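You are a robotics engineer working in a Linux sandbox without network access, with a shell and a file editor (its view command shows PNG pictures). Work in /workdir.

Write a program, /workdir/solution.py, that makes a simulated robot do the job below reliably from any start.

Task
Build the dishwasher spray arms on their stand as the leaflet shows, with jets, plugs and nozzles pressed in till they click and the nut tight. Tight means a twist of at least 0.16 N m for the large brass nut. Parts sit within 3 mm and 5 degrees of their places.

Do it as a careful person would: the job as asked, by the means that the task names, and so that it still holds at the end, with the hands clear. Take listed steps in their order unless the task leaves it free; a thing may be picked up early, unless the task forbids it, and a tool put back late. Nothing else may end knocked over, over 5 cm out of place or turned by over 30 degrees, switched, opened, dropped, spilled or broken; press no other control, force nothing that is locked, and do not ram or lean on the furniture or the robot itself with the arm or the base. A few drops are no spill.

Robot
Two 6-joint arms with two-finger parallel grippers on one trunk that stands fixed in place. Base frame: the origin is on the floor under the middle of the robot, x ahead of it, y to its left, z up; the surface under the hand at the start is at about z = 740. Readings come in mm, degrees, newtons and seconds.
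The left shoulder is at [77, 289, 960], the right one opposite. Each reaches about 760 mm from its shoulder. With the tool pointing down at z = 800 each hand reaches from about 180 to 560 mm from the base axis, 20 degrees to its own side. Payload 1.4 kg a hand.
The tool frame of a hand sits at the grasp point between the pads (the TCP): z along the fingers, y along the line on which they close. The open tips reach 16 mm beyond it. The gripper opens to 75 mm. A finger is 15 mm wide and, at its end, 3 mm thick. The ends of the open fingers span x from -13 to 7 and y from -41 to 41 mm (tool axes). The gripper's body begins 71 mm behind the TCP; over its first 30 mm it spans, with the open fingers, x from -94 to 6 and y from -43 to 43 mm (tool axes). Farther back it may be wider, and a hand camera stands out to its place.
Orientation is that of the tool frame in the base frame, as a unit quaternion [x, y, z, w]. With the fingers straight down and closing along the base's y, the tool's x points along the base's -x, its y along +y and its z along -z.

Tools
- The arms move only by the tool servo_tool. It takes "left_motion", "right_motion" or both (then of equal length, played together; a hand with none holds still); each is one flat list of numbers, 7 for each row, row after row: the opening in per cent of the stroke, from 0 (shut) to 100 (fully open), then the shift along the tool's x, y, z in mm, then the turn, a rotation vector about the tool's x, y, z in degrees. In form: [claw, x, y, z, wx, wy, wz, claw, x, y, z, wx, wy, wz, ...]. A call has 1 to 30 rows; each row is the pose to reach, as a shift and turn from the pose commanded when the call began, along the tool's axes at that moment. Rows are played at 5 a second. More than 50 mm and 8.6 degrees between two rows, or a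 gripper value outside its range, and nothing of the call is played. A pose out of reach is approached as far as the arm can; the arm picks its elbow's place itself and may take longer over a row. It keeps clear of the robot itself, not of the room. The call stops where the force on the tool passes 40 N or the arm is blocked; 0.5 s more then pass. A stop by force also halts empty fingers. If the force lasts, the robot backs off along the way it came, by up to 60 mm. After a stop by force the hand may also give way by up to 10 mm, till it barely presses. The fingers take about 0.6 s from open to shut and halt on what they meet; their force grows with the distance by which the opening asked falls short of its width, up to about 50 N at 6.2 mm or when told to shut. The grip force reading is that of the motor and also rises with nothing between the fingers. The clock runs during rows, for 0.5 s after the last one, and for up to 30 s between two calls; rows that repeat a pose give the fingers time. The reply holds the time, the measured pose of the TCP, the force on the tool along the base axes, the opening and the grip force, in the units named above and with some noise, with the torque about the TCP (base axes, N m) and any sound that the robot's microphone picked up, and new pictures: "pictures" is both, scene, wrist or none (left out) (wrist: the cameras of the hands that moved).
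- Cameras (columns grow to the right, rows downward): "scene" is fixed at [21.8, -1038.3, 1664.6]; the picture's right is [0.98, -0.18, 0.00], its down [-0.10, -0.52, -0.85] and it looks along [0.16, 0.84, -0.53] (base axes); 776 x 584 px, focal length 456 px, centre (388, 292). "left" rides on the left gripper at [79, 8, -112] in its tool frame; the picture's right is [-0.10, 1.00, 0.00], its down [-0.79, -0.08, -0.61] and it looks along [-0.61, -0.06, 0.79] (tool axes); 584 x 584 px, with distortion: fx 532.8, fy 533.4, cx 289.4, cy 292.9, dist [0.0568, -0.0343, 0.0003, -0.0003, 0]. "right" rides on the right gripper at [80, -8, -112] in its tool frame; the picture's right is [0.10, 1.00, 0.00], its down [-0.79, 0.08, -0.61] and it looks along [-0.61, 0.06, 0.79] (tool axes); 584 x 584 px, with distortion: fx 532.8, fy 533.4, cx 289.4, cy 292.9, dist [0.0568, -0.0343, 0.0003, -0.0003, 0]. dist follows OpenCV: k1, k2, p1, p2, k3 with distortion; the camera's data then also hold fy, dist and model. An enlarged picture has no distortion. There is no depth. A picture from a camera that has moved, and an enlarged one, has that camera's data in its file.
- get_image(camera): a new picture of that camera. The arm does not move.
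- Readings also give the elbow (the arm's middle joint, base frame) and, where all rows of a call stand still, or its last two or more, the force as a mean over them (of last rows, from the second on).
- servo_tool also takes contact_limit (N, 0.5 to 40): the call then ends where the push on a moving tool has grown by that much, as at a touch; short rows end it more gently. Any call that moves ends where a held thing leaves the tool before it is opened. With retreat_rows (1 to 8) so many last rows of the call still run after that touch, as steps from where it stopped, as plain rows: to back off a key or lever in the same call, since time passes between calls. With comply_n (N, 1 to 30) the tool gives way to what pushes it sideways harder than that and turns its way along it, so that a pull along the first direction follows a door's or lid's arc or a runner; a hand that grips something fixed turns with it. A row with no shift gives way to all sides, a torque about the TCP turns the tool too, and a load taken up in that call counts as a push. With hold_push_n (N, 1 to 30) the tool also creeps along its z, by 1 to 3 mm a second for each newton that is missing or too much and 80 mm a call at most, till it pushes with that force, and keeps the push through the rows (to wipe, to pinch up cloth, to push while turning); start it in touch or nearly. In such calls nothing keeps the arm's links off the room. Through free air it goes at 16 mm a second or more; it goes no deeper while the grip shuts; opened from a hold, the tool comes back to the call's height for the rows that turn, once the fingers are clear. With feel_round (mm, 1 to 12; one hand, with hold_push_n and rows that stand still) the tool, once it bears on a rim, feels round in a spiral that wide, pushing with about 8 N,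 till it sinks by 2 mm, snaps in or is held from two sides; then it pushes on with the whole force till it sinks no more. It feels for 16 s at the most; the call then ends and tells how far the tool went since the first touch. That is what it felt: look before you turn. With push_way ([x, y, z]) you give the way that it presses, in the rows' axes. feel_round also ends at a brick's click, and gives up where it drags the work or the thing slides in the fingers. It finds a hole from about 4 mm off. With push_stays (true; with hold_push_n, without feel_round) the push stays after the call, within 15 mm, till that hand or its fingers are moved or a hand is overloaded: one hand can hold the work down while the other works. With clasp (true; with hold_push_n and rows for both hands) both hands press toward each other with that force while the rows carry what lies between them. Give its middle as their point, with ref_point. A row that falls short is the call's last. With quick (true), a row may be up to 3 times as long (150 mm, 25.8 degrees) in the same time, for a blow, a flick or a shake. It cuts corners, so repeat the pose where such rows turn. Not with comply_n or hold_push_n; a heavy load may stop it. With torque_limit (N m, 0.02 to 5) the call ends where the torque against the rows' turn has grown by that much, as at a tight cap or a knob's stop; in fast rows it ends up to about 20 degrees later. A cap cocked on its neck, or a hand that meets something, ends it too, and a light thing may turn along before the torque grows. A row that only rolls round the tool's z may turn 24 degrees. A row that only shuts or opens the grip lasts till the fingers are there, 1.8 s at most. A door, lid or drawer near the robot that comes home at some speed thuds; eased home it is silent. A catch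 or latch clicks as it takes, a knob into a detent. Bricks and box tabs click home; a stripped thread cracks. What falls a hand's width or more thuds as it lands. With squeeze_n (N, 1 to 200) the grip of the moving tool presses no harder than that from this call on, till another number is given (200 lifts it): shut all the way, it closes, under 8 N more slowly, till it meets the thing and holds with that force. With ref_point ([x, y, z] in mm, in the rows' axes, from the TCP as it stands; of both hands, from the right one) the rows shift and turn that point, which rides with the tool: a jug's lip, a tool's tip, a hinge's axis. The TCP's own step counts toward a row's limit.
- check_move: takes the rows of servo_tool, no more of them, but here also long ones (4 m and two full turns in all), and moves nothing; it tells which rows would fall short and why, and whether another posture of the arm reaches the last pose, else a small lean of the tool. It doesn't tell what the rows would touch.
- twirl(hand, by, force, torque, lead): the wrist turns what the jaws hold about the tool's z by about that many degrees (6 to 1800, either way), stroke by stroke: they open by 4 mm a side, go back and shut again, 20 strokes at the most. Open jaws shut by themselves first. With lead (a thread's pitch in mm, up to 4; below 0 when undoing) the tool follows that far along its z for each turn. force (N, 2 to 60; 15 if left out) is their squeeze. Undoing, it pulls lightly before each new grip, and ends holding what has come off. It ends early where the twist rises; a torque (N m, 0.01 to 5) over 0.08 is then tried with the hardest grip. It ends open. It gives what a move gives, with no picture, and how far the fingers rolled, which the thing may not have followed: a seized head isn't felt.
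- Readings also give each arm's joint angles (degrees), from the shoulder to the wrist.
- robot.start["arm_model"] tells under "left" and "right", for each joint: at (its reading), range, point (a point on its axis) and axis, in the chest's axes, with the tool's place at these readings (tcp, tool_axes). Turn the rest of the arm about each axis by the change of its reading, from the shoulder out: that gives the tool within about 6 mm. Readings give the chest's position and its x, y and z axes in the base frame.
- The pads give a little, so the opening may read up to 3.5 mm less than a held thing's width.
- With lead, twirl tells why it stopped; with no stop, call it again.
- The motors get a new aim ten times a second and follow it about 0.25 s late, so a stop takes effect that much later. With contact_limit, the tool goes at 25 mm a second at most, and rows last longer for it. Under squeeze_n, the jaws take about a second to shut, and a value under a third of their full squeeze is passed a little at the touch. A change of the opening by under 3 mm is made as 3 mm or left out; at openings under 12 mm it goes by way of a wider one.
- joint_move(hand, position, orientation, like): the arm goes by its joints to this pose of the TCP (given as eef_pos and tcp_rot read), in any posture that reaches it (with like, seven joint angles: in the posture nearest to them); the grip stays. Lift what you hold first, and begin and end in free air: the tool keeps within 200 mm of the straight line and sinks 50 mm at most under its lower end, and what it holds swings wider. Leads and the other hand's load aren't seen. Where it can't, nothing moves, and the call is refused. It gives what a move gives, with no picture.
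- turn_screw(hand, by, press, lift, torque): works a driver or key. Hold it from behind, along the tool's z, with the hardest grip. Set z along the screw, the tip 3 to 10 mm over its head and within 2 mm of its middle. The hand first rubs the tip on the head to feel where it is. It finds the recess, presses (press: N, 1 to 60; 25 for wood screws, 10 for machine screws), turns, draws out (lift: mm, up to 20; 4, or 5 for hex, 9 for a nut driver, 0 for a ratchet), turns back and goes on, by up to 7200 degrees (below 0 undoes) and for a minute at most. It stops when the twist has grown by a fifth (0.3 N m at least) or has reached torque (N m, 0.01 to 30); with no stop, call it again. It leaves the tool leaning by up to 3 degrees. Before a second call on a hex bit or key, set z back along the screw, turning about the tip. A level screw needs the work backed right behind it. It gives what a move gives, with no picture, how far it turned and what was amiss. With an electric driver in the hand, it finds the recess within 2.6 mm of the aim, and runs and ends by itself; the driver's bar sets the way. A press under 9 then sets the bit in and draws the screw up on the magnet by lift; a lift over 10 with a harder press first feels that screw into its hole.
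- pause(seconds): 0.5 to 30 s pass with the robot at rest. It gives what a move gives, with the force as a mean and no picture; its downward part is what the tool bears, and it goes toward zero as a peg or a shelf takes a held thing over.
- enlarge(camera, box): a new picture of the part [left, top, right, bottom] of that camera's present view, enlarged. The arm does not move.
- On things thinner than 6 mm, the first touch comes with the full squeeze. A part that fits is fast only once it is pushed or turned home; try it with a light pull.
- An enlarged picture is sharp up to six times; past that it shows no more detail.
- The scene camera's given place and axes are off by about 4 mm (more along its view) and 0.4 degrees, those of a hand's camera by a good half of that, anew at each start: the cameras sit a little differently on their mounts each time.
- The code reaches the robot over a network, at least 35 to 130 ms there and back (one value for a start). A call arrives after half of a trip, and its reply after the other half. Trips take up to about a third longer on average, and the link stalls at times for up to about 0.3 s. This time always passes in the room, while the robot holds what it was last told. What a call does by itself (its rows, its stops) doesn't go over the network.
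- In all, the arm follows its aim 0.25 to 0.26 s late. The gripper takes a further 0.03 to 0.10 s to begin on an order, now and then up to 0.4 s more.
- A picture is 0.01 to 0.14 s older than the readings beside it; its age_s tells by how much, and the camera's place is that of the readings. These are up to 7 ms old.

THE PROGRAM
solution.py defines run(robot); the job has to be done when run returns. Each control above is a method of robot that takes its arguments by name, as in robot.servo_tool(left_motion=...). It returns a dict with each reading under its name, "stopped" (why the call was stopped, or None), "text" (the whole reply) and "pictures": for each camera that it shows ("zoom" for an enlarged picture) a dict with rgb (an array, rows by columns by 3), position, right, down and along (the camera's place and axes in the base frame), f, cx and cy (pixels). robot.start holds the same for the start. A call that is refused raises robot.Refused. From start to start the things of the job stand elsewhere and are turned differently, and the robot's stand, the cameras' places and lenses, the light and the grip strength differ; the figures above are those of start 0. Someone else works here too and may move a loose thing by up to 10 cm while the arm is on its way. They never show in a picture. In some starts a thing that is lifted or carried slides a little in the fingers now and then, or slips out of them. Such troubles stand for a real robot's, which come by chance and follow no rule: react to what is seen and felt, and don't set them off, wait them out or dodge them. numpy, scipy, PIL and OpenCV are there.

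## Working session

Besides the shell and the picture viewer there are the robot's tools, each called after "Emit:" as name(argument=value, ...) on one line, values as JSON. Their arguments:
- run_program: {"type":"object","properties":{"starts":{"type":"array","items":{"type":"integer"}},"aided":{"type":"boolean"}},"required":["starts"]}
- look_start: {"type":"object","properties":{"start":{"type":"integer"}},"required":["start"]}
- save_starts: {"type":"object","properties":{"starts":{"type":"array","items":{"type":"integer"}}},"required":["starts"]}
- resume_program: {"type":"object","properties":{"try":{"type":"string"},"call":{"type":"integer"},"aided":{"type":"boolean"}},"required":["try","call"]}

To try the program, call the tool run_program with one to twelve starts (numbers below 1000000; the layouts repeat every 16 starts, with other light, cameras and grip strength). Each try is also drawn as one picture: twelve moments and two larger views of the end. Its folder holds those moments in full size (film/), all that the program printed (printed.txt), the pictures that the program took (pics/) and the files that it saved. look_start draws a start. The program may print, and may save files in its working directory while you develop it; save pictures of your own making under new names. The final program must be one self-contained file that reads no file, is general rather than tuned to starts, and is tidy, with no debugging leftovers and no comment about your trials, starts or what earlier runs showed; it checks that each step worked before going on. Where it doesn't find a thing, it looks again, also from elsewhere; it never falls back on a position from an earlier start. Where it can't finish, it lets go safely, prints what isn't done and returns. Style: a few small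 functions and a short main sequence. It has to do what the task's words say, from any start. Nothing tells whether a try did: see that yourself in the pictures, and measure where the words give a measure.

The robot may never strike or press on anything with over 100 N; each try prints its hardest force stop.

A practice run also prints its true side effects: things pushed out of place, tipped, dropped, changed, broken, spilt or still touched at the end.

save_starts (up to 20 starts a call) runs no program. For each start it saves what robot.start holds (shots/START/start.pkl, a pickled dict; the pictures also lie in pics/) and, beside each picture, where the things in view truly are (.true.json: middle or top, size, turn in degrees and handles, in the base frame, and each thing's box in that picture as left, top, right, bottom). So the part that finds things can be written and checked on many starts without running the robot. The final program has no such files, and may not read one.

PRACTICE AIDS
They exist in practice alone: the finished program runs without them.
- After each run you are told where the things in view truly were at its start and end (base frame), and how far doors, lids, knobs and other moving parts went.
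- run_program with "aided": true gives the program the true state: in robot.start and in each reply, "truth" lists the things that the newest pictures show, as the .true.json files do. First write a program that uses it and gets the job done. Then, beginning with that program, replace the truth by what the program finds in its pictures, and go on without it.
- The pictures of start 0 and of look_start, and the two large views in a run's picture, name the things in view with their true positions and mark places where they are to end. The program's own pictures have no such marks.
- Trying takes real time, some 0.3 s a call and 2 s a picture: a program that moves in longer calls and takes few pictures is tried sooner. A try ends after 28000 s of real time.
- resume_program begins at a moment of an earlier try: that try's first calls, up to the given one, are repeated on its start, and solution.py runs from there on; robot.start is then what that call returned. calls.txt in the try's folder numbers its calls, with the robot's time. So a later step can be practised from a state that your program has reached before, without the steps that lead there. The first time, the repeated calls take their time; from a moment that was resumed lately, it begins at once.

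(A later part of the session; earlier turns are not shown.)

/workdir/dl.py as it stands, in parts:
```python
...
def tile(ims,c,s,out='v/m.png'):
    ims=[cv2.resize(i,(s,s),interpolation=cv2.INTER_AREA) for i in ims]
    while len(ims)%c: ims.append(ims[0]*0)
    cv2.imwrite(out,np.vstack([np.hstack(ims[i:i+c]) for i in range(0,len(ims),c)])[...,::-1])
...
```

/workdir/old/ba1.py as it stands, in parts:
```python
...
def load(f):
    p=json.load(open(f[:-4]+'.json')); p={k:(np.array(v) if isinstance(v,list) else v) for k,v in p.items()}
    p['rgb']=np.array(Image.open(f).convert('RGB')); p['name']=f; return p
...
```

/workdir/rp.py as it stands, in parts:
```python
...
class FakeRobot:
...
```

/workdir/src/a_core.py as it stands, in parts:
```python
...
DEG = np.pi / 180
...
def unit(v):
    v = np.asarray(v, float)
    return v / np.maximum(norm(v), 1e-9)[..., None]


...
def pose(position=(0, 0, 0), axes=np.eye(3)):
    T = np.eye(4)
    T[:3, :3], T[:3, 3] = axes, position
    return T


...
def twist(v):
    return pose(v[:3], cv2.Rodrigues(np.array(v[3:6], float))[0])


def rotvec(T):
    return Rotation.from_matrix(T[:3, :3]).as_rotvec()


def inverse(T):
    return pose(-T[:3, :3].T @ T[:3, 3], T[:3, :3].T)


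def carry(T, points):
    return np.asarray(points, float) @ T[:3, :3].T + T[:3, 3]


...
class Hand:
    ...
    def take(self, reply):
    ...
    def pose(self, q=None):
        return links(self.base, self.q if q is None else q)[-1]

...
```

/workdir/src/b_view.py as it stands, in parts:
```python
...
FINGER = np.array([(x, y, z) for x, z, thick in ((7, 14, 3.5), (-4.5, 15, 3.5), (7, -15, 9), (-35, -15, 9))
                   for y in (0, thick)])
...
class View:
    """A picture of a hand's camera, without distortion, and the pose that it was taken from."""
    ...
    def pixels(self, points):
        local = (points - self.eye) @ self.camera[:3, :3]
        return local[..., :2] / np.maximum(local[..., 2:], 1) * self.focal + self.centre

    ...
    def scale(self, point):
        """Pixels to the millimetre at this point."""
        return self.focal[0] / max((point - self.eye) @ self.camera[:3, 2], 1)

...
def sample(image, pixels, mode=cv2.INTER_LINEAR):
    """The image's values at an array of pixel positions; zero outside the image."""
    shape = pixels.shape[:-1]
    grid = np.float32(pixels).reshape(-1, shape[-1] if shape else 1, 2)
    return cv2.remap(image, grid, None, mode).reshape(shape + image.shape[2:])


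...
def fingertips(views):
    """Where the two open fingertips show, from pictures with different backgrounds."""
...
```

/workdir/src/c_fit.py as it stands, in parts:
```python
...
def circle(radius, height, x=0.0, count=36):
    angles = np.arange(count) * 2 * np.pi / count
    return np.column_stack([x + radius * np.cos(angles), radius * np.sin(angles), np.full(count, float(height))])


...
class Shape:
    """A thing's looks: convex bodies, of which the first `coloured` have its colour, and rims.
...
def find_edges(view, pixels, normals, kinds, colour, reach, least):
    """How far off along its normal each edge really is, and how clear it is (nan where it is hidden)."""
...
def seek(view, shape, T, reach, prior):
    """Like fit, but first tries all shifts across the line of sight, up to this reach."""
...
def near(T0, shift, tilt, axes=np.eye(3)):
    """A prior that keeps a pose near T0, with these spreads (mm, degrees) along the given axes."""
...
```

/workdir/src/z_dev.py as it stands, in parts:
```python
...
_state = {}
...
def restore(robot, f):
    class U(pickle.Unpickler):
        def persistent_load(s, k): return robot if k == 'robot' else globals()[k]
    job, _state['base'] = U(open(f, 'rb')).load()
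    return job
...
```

View /workdir/v/m.png

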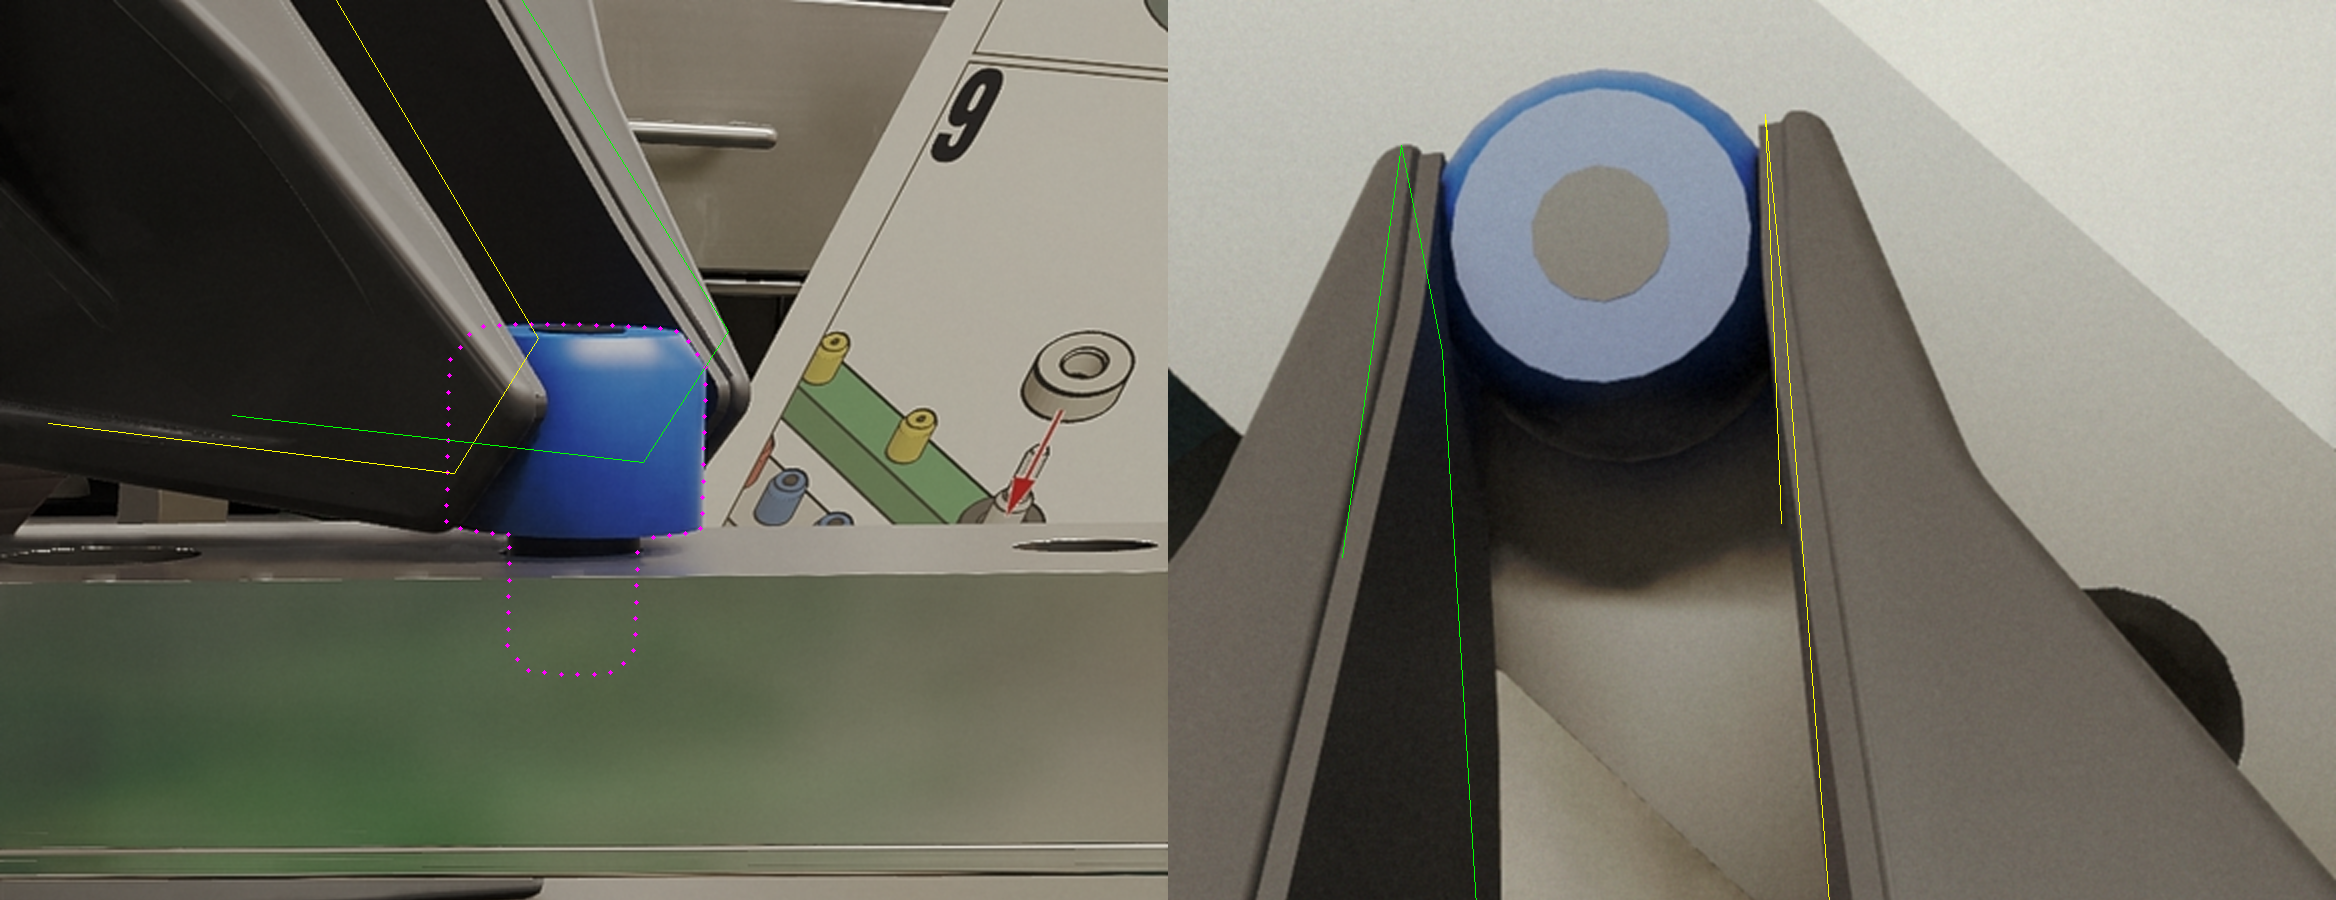

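```bash
cd /workdir; cat > q7.py <<'EOF'
exec(open('rp.py').read())
def calviews(run):
    d=glob.glob('runs/%s*'%run)[0]; R=FakeRobot(d); n=int(d.split('start')[1])
    r=FakeRobot.__new__(FakeRobot); r.start=pickle.load(open('/workdir/shots/%d/start.pkl'%(n%16),'rb'))
    B,_=restore(R,d+'/cp_01.pkl'); V=[]
    for h in B.hands:
        h.offsets=np.zeros(6); h.mount=h.given_mount; h.base=h.origin; h.slack=np.zeros(6); h.read=None
    for i,(n,k,o) in enumerate(R.L[:_state['base']]):
        if n=='servo_tool':
            for h in B.hands:
                if h.name+'_motion' in k: h.take(o)
        else:
            f=R.pic[i]; p=json.load(open(f[:-4]+'.json')); p['rgb']=cv2.imread(f)[...,::-1].copy()
            V.append(View(B.hands[k['camera']=='right'],p))
    return B,V
if __name__=='__main__':
  ims=[]
  for run in ('038_start51','038_start55','038_start48','038_start50'):
    B,V=calviews(run)
    for h in B.hands:
        vs=[v for v in V if v.hand is h]; corners,seen=fingertips(vs); px=seen*vs[0].focal+vs[0].centre
        med=np.median([v.rgb for v in vs],axis=0).astype(np.uint8); st=np.arange(-30,30,.25)
        print(run,h.name,px.ravel(),vs[0].pixels(carry(vs[0].tool,corners)).ravel(),vs[0].opening)
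        for p in px:
            w=sample(med,p+np.dstack(np.meshgrid(st,st+15))); cv2.circle(w,(120,60),3,(255,0,0),-1); ims.append(w)
  tile(ims,4,400)
EOF
python q7.py
```

```text
038_start51 left [120.2  223.75 425.23 209.03] [148.19 233.75 428.73 209.53] 75.0
038_start51 right [146.25 205.87 437.82 230.86] [149.1  207.87 433.23 232.11] 75.0
038_start55 left [144.07 226.72 442.93 200.29] [147.09 233.47 427.63 209.29] 74.9
038_start55 right [150.71 212.81 442.14 207.1 ] [151.49 209.31 434.01 233.35] 74.9
038_start48 left [147.99 232.87 425.67 208.54] [149.65 231.37 430.67 207.54] 75.0
038_start48 right [139.4  210.69 425.41 235.36] [145.11 206.94 429.36 231.61] 75.0
038_start50 left [151.01 225.91 427.33 201.65] [151.77 231.16 433.43 206.9 ] 75.1
038_start50 right [149.47 211.42 433.66 235.59] [145.69 206.67 431.03 231.09] 75.1
```

View /workdir/v/m.png

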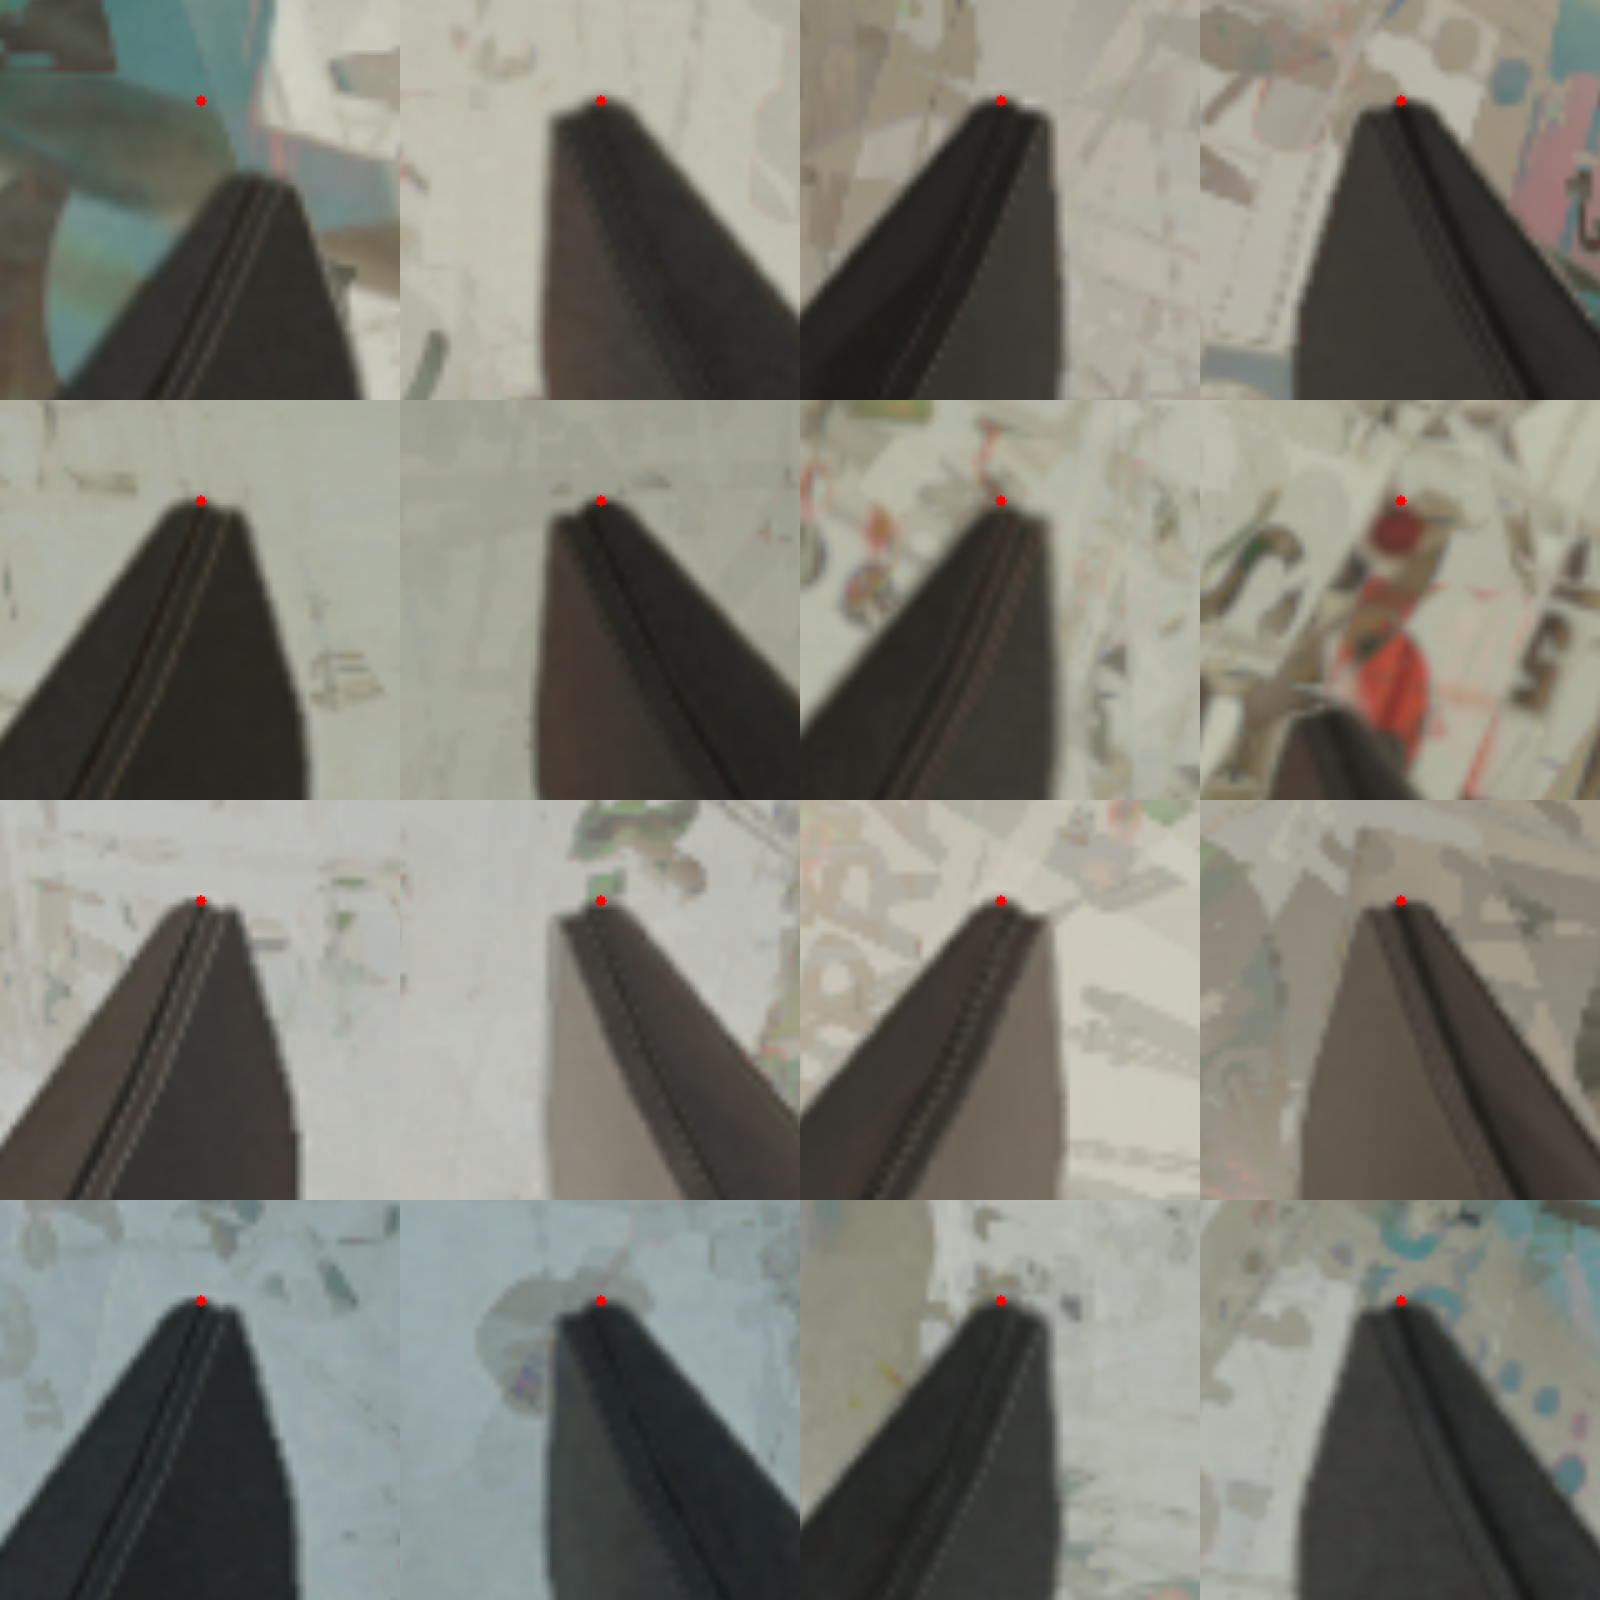

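```bash
cd /workdir; cat > q8.py <<'EOF'
__name__='x'
exec(open('q7.py').read())
import copy
out=[]
for run in sorted(glob.glob('runs/038*')+glob.glob('runs/036*')+glob.glob('runs/035*')):
    try: B,V=calviews(run[5:])
    except Exception as e: print(run,e); continue
    fs=sorted(glob.glob(run+'/views/*.pkl'))
    for h in B.hands:
        vs=[v for v in V if v.hand is h]; v=vs[0]
        rec=dict(run=run,name=h.name,mount=h.given_mount,focal=v.focal,centre=v.centre,opening=v.opening,rgb=np.median([v.rgb for v in vs],axis=0).astype(np.uint8),zooms=[])
        seen=[]
        for f in fs:
            t=pickle.load(open(f,'rb'))
            if t['name']==h.name and t['opening']<45 and all(abs(t['opening']-o)>3 for o in seen) and 800<t['focal'][0]<2200:
                seen.append(t['opening']); rec['zooms'].append(dict(focal=t['focal'],centre=t['centre'],opening=t['opening'],rgb=cv2.imread(f[:-4]+'.png')[...,::-1].copy()))
        out.append(rec)
pickle.dump(out,open('fing.pkl','wb')); print(len(out),[len(r['zooms']) for r in out])
EOF
timeout 550 python q8.py
cat > q9.py <<'EOF'
exec(open('dl.py').read())
D=pickle.load(open('fing.pkl','rb'))
r=[r for r in D if r['run'].endswith('48') and r['name']=='left'][0]
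ims=[cv2.resize(r['rgb'],None,None,2,2,cv2.INTER_CUBIC)]
for side in (-1,1):
    L=carry(inverse(r['mount']),(FINGER+(0,37.5,0))*(1,side,1)); px=L[:,:2]/L[:,2:]*r['focal']+r['centre']
    for p in px: cv2.circle(ims[0],tuple(int(c*2) for c in p),3,(255,0,0),-1)
cv2.imwrite('v/m.png',ims[0][300:,:,::-1])
EOF
python q9.py
```

```text
runs/035_start32 [Errno 2] No such file or directory: 'runs/035_start32/log.pkl'
runs/035_start33 [Errno 2] No such file or directory: 'runs/035_start33/log.pkl'
runs/035_start34 [Errno 2] No such file or directory: 'runs/035_start34/log.pkl'
runs/035_start35 [Errno 2] No such file or directory: 'runs/035_start35/log.pkl'
runs/035_start36 [Errno 2] No such file or directory: 'runs/035_start36/log.pkl'
runs/035_start37 [Errno 2] No such file or directory: 'runs/035_start37/log.pkl'
runs/035_start38 [Errno 2] No such file or directory: 'runs/035_start38/log.pkl'
runs/035_start39 [Errno 2] No such file or directory: 'runs/035_start39/log.pkl'
32 [1, 0, 2, 2, 1, 1, 0, 1, 0, 2, 1, 1, 1, 1, 0, 2, 4, 4, 6, 3, 5, 4, 4, 0, 4, 2, 0, 1, 5, 2, 2, 4]
```

View /workdir/v/m.png

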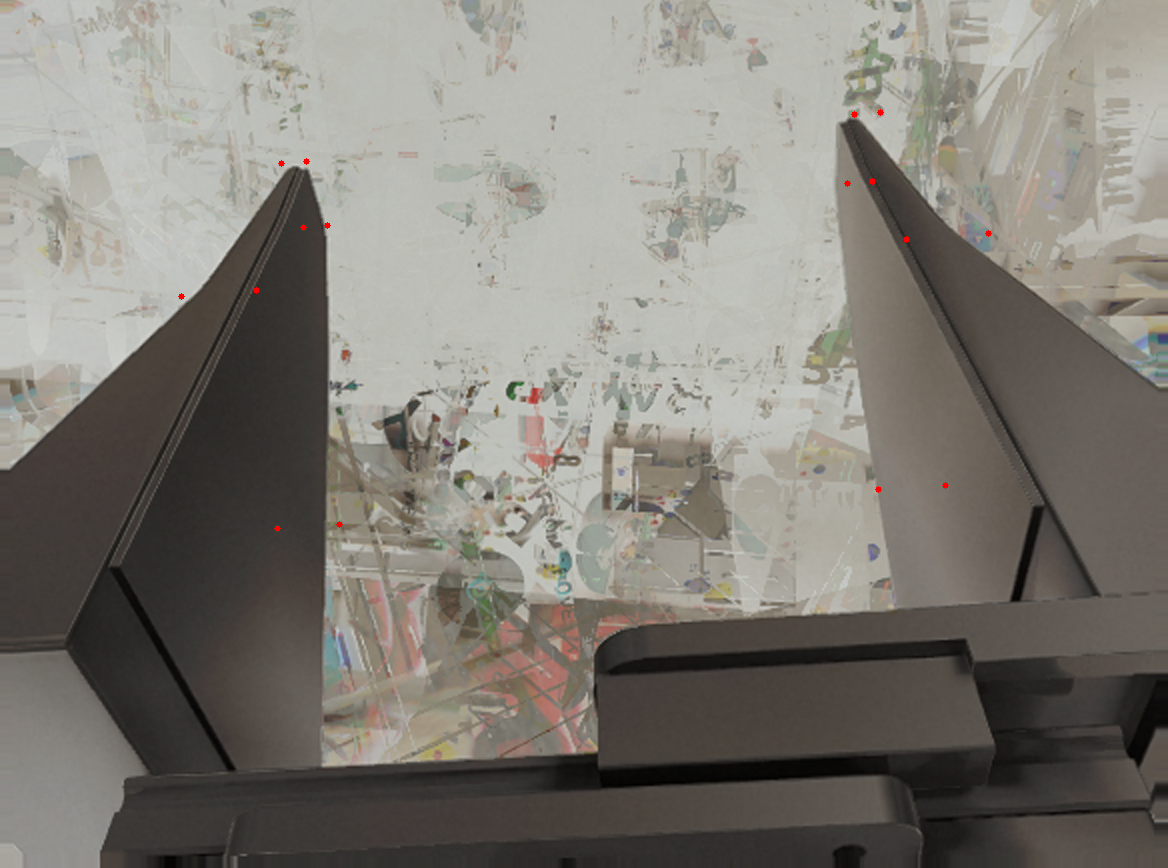

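```bash
cd /workdir; cat > q10.py <<'EOF'
exec(open('dl.py').read())
from scipy.optimize import least_squares
D=pickle.load(open('fing.pkl','rb'))
def mkview(r,z=None):
    z=z or r; v=View.__new__(View); v.rgb=z['rgb']; v.smooth=cv2.GaussianBlur(np.float32(v.rgb),(0,0),.8); v.free=np.ones(v.rgb.shape[:2],np.uint8)
    v.focal,v.centre,v.opening=z['focal'],z['centre'],z['opening']; v.camera=r['mount']; v.eye=v.camera[:3,3]; v.tool=np.eye(4); return v
def poly(p):
    return np.array([(7,p[0],p[1]),(7,p[2],12.7),(7,p[3],13.7),(7,p[4],p[5]),(p[6],p[4],p[7]),(p[8],p[4],-15)])
def fingers(p,opening): return Shape('f',None,[(poly(p)+(0,opening/2,0))*(1,s,1) for s in(-1,1)])
p=np.array([6.5,-13,2.6,1.5,0,13.0,-6,15,-35.])
def initial(v,p):
    sh=fingers(p,v.opening); st=[pose(v.camera[:3,2]*d) for d in(-9,-3,3,9)]
    return max((seek(v,sh,T,9,near(T,(4,4,4),(.15,.15,.15))) for T in st),key=best_fit)
if __name__=='__main__':
  V=[[mkview(r)]+[mkview(r,z) for z in r['zooms']] for r in D]
  X=[]
  for vs in V:
    T,s=initial(vs[0],p); X.append(np.r_[T[:3,3],rotvec(T)])
  X=np.array(X); print((X[:,:3]@D[0]['mount'][:3,:3]).T)
  seg=[(0,t) for t in np.linspace(.12,.95,12)]+[(1,.5),(2,.1),(2,.7)]+[(3,t) for t in np.linspace(.15,.85,5)]+[(4,t) for t in np.linspace(.1,.9,10)]
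  si,st=np.array(seg).T; si=si.astype(int)
  def pts(p,v,side,T):
    P=(poly(p)+(0,v.opening/2,0))*(1,side,1); Q=v.pixels(carry(T,P)); n=unit((Q[si+1]-Q[si])@[[0,-1],[1,0]])
    return v.pixels(carry(T,P[si]*(1-st[:,None])+P[si+1]*st[:,None])),n
  for it,reach in enumerate((1.2,.8,.5,.4)):
    obs=[]
    for k,vs in enumerate(V):
      for j,v in enumerate(vs):
        for side in(-1,1):
          px,n=pts(p,v,side,twist(X[k])); sc=v.scale(np.zeros(3))
          sh,cl=find_edges(v,px,n,np.array(['any']*len(px)),None,max(reach*sc,2),0); use=(cl>.3)&((si<2)|(j==0))
          obs.append((k,v,side,px+n*sh[:,None],n,use*1/(0.12*sc)))
    def f(x):
      p=x[:9]; X=x[9:].reshape(-1,6); Ts=[twist(y) for y in X]
      return np.concatenate([np.sum((pts(p,v,side,Ts[k])[0]-at)*n,1)*w for k,v,side,at,n,w in obs]+[(X[:,:3]/4).ravel(),(X[:,3:]/(.2*DEG)).ravel()])
    import scipy.sparse as sp
    S=sp.lil_matrix((len(obs)*len(si)+6*len(V),9+6*len(V))); S[:len(obs)*len(si),:9]=1
    for i,o in enumerate(obs): S[i*len(si):(i+1)*len(si),9+6*o[0]:15+6*o[0]]=1
    n0=len(obs)*len(si)
    for k in range(len(V)):
      for a in range(3): S[n0+3*k+a,9+6*k+a]=1; S[n0+3*len(V)+3*k+a,12+6*k+a]=1
    r=least_squares(f,np.r_[p,X.ravel()],jac_sparsity=S,loss='soft_l1',x_scale='jac',max_nfev=25); p=r.x[:9]; X=r.x[9:].reshape(-1,6)
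    print(p,np.median(abs(r.fun[r.fun!=0])))
  for r_,x in zip(D,X): print(r_['run'][-2:],r_['name'][0],len(r_['zooms']),-x[:3]@r_['mount'][:3,:3],x[3:]/DEG)
  Y=np.array([-x[:3]@r_['mount'][:3,:3] for r_,x in zip(D,X)]); print(Y.mean(0),Y.std(0))
  pickle.dump((p,X),open('fing2.pkl','wb'))
  ims=[]
  for k in(16,22,31):
    for v in V[k][:3]:
      im=v.rgb.copy()
      for side in(-1,1):
        for q in pts(p,v,side,twist(X[k]))[0]: cv2.circle(im,tuple(int(c*8) for c in q),8,(255,0,255),-1,cv2.LINE_AA,3)
      ims.append(im)
  tile(ims,3,584)
EOF
timeout 550 python q10.py
```

```text
[[ 0.17 -0.73 -0.45 -1.55 -0.37  4.12 -3.13 -1.72  0.74 -2.51 -2.14 -1.71  0.26  1.68 -1.11  4.07 -1.17 -0.8   1.08 -1.77 -1.19  1.45 -3.41  4.22 -1.83  1.69 -1.88  0.1   1.44 -0.83  1.31 -1.13]
 [ 1.45 -2.4   0.47 -0.6   2.02  0.38  1.67 -0.41  1.97  0.35  2.02  0.52  0.03 -1.05 -0.44  0.23  0.12  1.21  0.64 -1.35 -1.7   1.05  1.35 -1.79 -0.73  1.42  1.38 -2.44  3.98 -0.32 -0.65 -0.19]
 [ 4.31 -0.73 -5.97 -2.79  4.53  2.24 -3.09 10.46 -3.96  8.42 -2.45  3.88 -0.1   0.4  -0.17 -2.28  2.26  0.04 -0.7   1.87  2.96  1.08 -8.14  7.81 -1.01 -4.96  8.82 11.06 -3.09 -4.   -8.57 10.4 ]]
[  9.68 -27.25   3.02   2.46  -0.01  12.97  -5.15  13.16 -25.18] 0.4608095781458761
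[  34.98 -178.44    3.03    2.53   -0.01   12.9    -4.65   12.94  -26.63] 0.5359191583555185
[  30.19 -137.22    2.99    2.44   -0.11   12.76   -4.55   12.76  -26.28] 0.4701517131950626
[ 155.72 -827.16    2.91    2.53   -0.08   12.68   -4.55   12.67  -26.21] 0.4806694444931886
40 l 1 [-0.26 -0.93 -7.77] [-0.05 -0.11 -0.17]
40 r 0 [ 0.47  3.13 -2.69] [ 0.03 -0.12 -0.16]
41 l 2 [0.28 0.36 2.38] [ 0.05 -0.16  0.14]
41 r 2 [ 1.32  1.7  -0.85] [ 0.05 -0.27 -0.08]
42 l 1 [ 0.3  -1.56 -7.84] [ 0.1  -0.13 -0.18]
42 r 1 [-3.55 -0.39 -6.12] [-0.01 -0.07 -0.08]
43 l 0 [ 3.01 -1.14 -0.21] [ 0.03 -0.07 -0.07]
43 r 1 [  2.65   0.65 -12.55] [0.08 0.28 0.87]
44 l 0 [-0.92 -1.35  0.42] [ 0.02 -0.19  0.15]
44 r 2 [ 2.9  -0.41 -8.93] [-0.    0.54  0.81]
45 l 1 [ 2.02 -1.41 -1.02] [-0.04 -0.08 -0.08]
45 r 1 [ 1.76 -0.59 -5.59] [0.05 0.29 1.17]
46 l 1 [-0.34  0.61 -3.49] [ 0.03 -0.16 -0.16]
46 r 1 [-1.61  1.43 -4.07] [-0.08 -0.11 -0.04]
47 l 0 [ 0.95  1.23 -3.26] [ 0.05 -0.05 -0.03]
47 r 2 [-4.05 -0.19 -1.63] [ 0.12 -0.06 -0.16]
48 l 4 [ 1.07  0.41 -5.47] [ 0.06 -0.12 -0.12]
48 r 4 [ 1.16 -0.52 -3.28] [-0.04 -0.17 -0.08]
49 l 6 [-1.2   0.16 -2.95] [ 0.2  -0.06 -0.05]
49 r 3 [ 1.93  2.35 -5.26] [-0.02  0.05 -0.13]
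50 l 5 [ 1.06  2.39 -6.45] [-0.07 -0.05 -0.03]
50 r 4 [-1.01 -0.61 -4.57] [ 0.06 -0.    0.  ]
51 l 4 [ 3.29 -0.58  4.58] [-0.19 -0.01 -0.13]
51 r 0 [ -3.83   2.32 -13.05] [-0.01 -0.01  0.51]
52 l 4 [ 1.74  1.41 -2.48] [-0.1  -0.18  0.02]
52 r 2 [-1.86 -0.85  1.  ] [-0.17 -0.23  0.04]
53 l 0 [  2.    -0.7  -12.63] [-0.03  0.54 -0.38]
53 r 1 [  0.29   1.81 -11.7 ] [0.05 0.18 0.86]
54 l 5 [-1.66 -3.17 -0.48] [ 0.02 -0.07  0.09]
54 r 2 [0.32 1.04 0.76] [-0.03 -0.    0.26]
55 l 2 [-1.45  1.42  5.11] [ 0.08 -0.15 -0.03]
55 r 4 [  1.52  -0.34 -10.67] [0.28 0.1  1.28]
[ 0.26  0.24 -4.09] [1.92 1.39 4.76]
```

View /workdir/v/m.png

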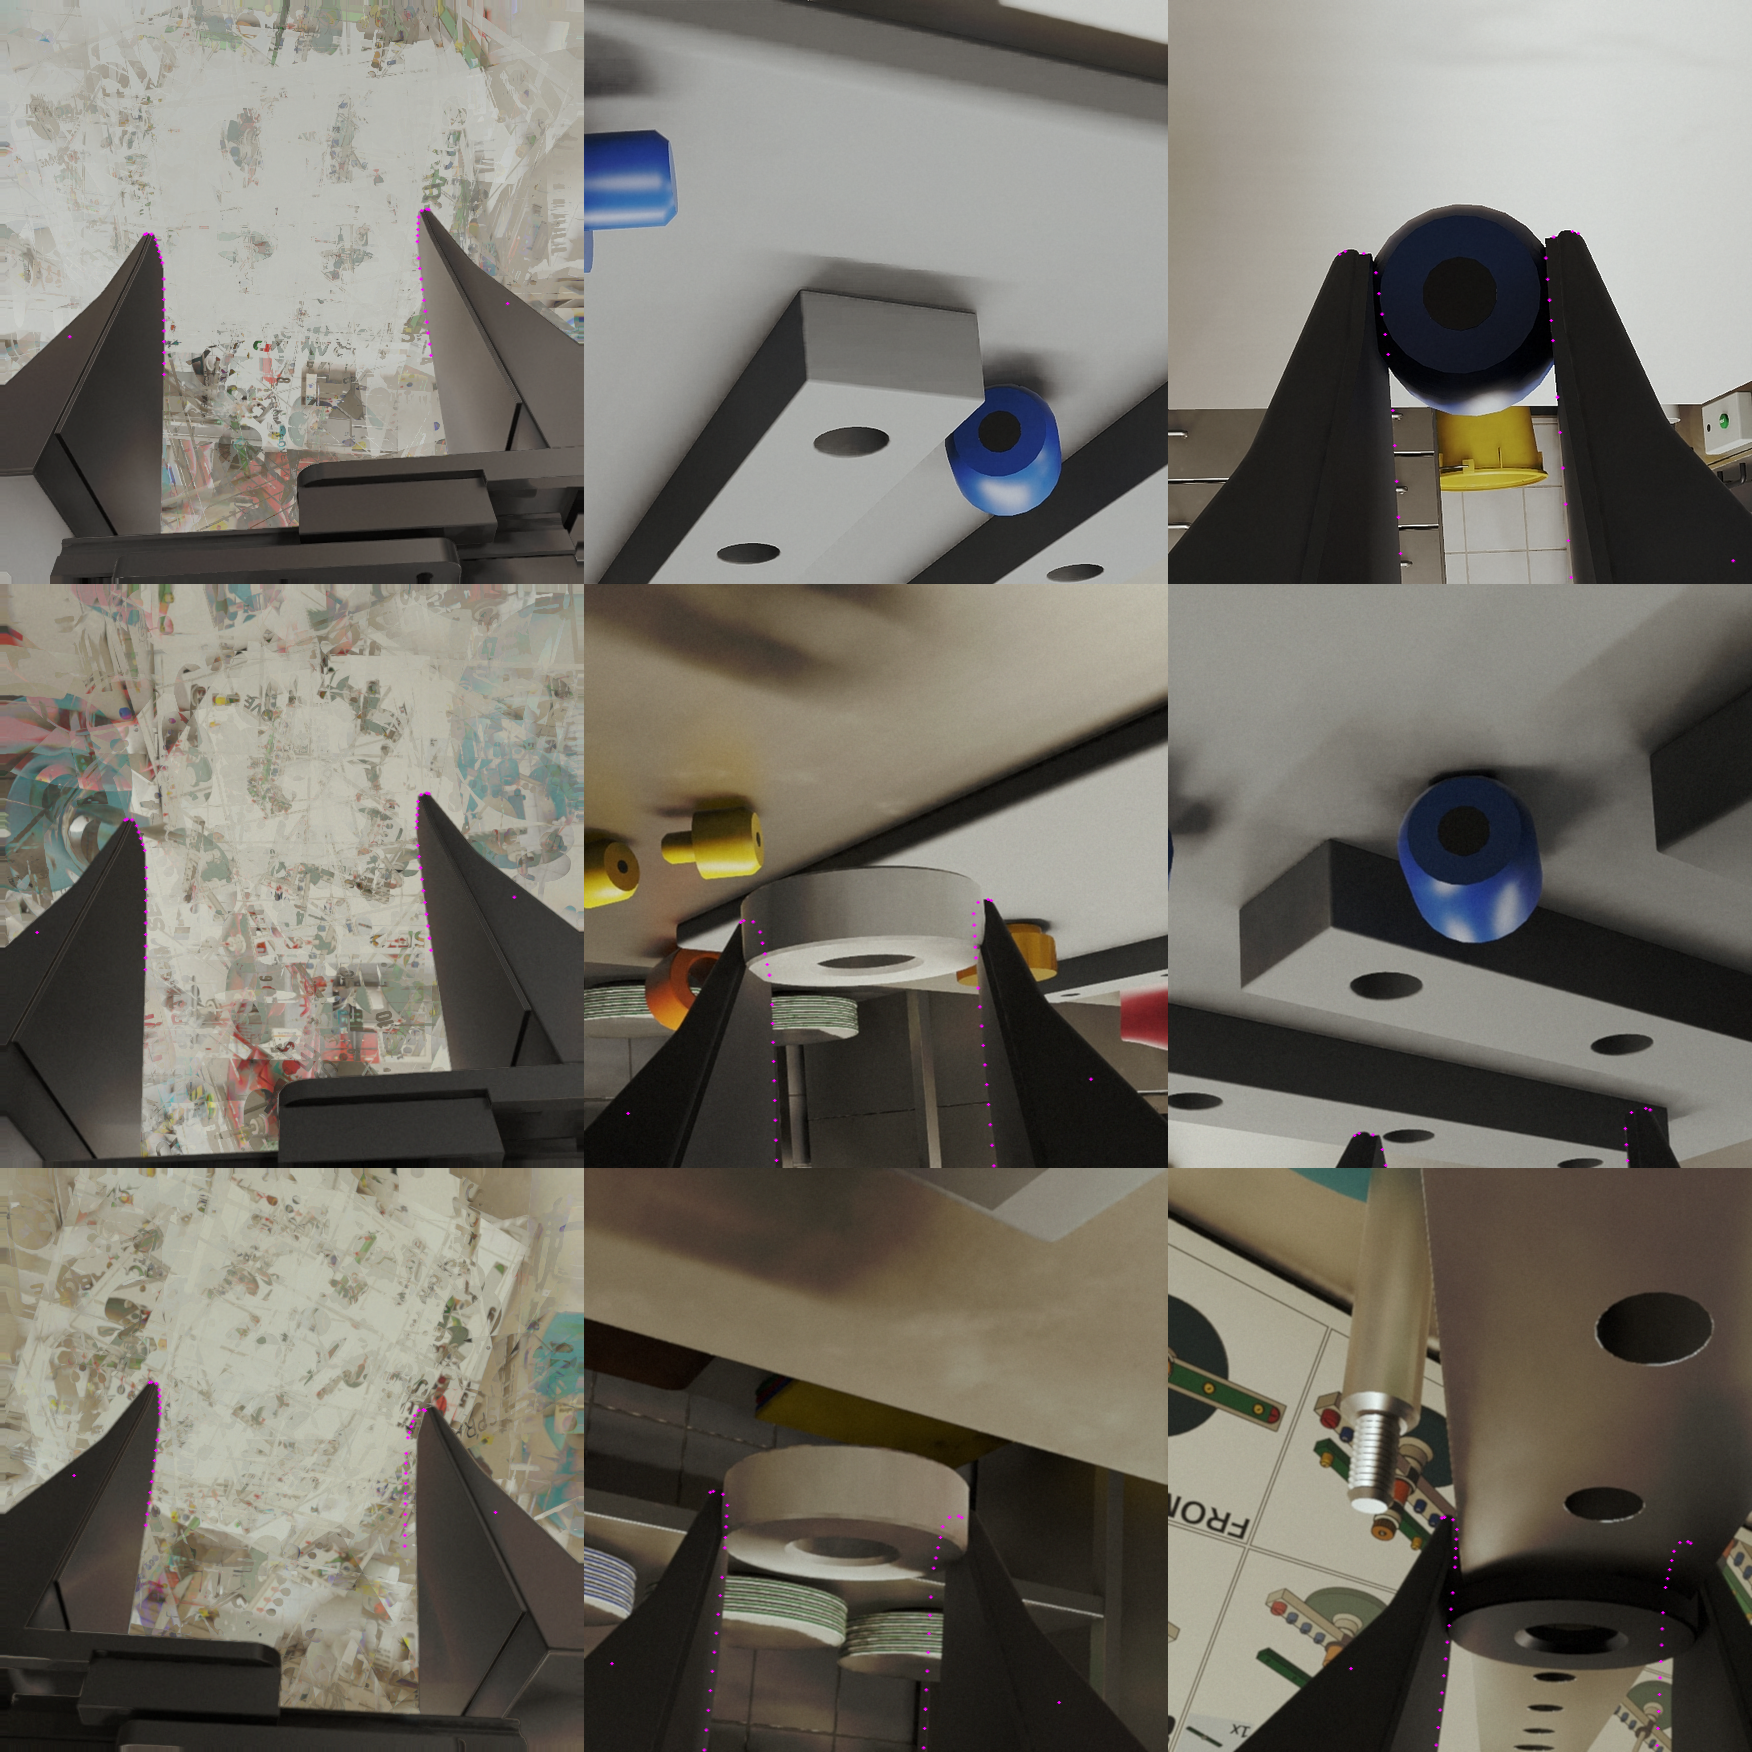

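```bash
cd /workdir; python - <<'EOF'
s=open('q10.py').read()
s=s.replace("return np.array([(7,p[0],p[1]),(7,p[2],12.7),(7,p[3],13.7),(7,p[4],p[5]),(p[6],p[4],p[7]),(p[8],p[4],-15)])",
 "return np.array([(7,p[9],-35),(7,p[0],p[1]),(7,p[2],12.7),(7,p[3],13.7),(7,p[4],p[5]),(p[6],p[4],p[7]),(p[8],p[4],-15)])")
s=s.replace("p=np.array([6.5,-13,2.6,1.5,0,13.0,-6,15,-35.])","p=np.array([6.,-12,2.8,2,0,13.0,-4.5,13,-27.,18])")
a=s.index("def initial"); b=s.index("if __name__")
s=s[:a]+'''def initial(v,p):
    grey=v.smooth.mean(2); P=poly(p)+(0,v.opening/2,0)
    line=np.vstack([np.linspace(a,b,n,endpoint=False) for a,b,n in zip(P,P[1:],(12,14,2,2,8,12))])
    line=np.array([line,line*(1,-1,1)]); px=v.pixels(line); n=unit(np.gradient(px,axis=1)@[[0,-1],[1,0]])*np.array([1,-1])[:,None,None]
    best=np.zeros(3)
    for step in(.5,.12):
        sh=best+np.array(list(itertools.product(np.arange(-14,15)*step,np.arange(-14,15)*step,np.arange(-10,11)*step*3)))@v.camera[:3,:3].T
        q=v.pixels(line.reshape(-1,3)+sh[:,None]); nn=n.reshape(-1,2)*(0.6+2*step)
        c=np.maximum(sample(grey,q+nn)-sample(grey,q-nn),0); sc=np.mean(c/(c+30),1); best=sh[sc.argmax()]
    return pose(best),sc.max()
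'''+s[b:]
s=s.replace("T,s=initial(vs[0],p); X.append","T,s=initial(vs[0],p); print(round(s,2),end=' '); X.append")
s=s.replace("seg=[(0,t) for t in np.linspace(.12,.95,12)]+[(1,.5),(2,.1),(2,.7)]+[(3,t) for t in np.linspace(.15,.85,5)]+[(4,t) for t in np.linspace(.1,.9,10)]","seg=[(0,t) for t in np.linspace(.1,.85,8)]+[(1,t) for t in np.linspace(.15,.95,12)]+[(2,.5),(3,.1),(3,.7)]+[(4,t) for t in np.linspace(.15,.85,5)]+[(5,t) for t in np.linspace(.1,.9,10)]")
s=s.replace("(si<2)","(si<3)").replace("x[:9]","x[:10]").replace("x[9:]","x[10:]").replace("9+6*","10+6*").replace(":9]=1",":10]=1").replace("15+6*o","16+6*o").replace("12+6*k","13+6*k")
s=s.replace("print((X[:,:3]@D[0]['mount'][:3,:3]).T)","print()")
open('q10.py','w').write(s)
EOF
timeout 550 python q10.py
```

```text
0.12 0.11 0.1 0.11 0.09 0.1 0.1 0.1 0.08 0.11 0.11 0.12 0.09 0.12 0.1 0.11 0.09 0.11 0.09 0.11 0.08 0.1 0.1 0.1 0.1 0.1 0.1 0.13 0.12 0.09 0.07 0.15 
[  5.87 -12.71   2.93   2.33  -0.17  12.93  -2.98  12.92 -25.44  18.44] 2.783882008134897
[  5.77 -12.34   3.14   2.22  -0.26  13.14  -1.92  12.2  -23.71  18.8 ] 2.1434711147835017
[  5.7  -12.     3.24   2.09  -0.47  13.17  -1.24  11.38 -21.98  19.  ] 1.7050728971842446
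[  5.68 -11.63   3.38   2.05  -0.44  13.17  -0.44  11.52 -21.9   19.18] 1.6226485228173353
40 l 1 [-0.52  4.14 16.93] [-0.19 -0.04 -0.44]
40 r 0 [  0.65   3.83 -13.79] [-0.03  0.54 -1.04]
41 l 2 [  1.54   4.74 -14.83] [ 0.01  0.02 -0.52]
41 r 2 [  1.41   2.14 -13.51] [ 0.16 -0.35 -1.19]
42 l 1 [ 5.91 -4.7   0.96] [-0.47  0.19  0.14]
42 r 1 [ 3.17  7.69 10.85] [-2.   -0.16 -0.28]
43 l 0 [-2.46  5.31 17.85] [ 0.01  0.11 -0.55]
43 r 1 [  0.75  -3.82 -12.06] [ 0.65  2.47 -0.02]
44 l 0 [-1.08 -2.71 -8.98] [ 0.07  0.17 -0.08]
44 r 2 [  0.78   1.26 -18.3 ] [ 0.08 -0.23  1.53]
45 l 1 [ 7.73  2.21 -3.88] [ 0.98 -0.08  0.44]
45 r 1 [-2.06  4.71  2.43] [ 2.25 -0.61  2.65]
46 l 1 [-3.55  6.81  0.29] [ 0.72  0.03 -0.61]
46 r 1 [ 2.42  1.36 -1.66] [ 0.1   0.15 -0.24]
47 l 0 [-6.39  1.55  7.9 ] [-0.98 -0.25  0.21]
47 r 2 [1.52 5.15 8.75] [0.5  0.86 0.03]
48 l 4 [ 5.77 -6.33  5.56] [-1.92  0.17 -0.46]
48 r 4 [-0.3  -3.76 -8.86] [ 1.94 -0.44  2.39]
49 l 6 [ 5.23 -2.41  7.69] [-0.17  0.02  1.56]
49 r 3 [-6.49  5.84 -3.48] [-0.65 -0.24  0.  ]
50 l 5 [  7.2    7.46 -13.02] [ 0.08  0.52 -1.08]
50 r 4 [-2.45  5.38 14.79] [-0.07  0.09 -0.4 ]
51 l 4 [ 1.05  1.99 10.82] [-0.64 -0.02 -1.13]
51 r 0 [ -0.98   2.78 -15.25] [ 1.32 -0.14 -0.01]
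52 l 4 [ -8.15   2.41 -10.49] [0.11 0.22 0.18]
52 r 2 [4.78 4.1  3.04] [1.35 0.97 0.31]
53 l 0 [4.42 0.96 0.29] [ 0.17 -0.02 -0.08]
53 r 1 [-7.01  0.6   0.22] [ 0.07 -0.39 -0.01]
54 l 5 [ 7.93  4.05 -1.81] [-0.2  -0.49 -0.06]
54 r 2 [  4.71  -4.74 -12.6 ] [-2.42 -0.03 -0.77]
55 l 2 [7.1  1.59 0.89] [-0.16  0.16  0.04]
55 r 4 [ 1.7   5.25 -8.46] [-0.32  0.11  0.73]
[ 1.07  2.03 -1.62] [ 4.35  3.74 10.05]
```

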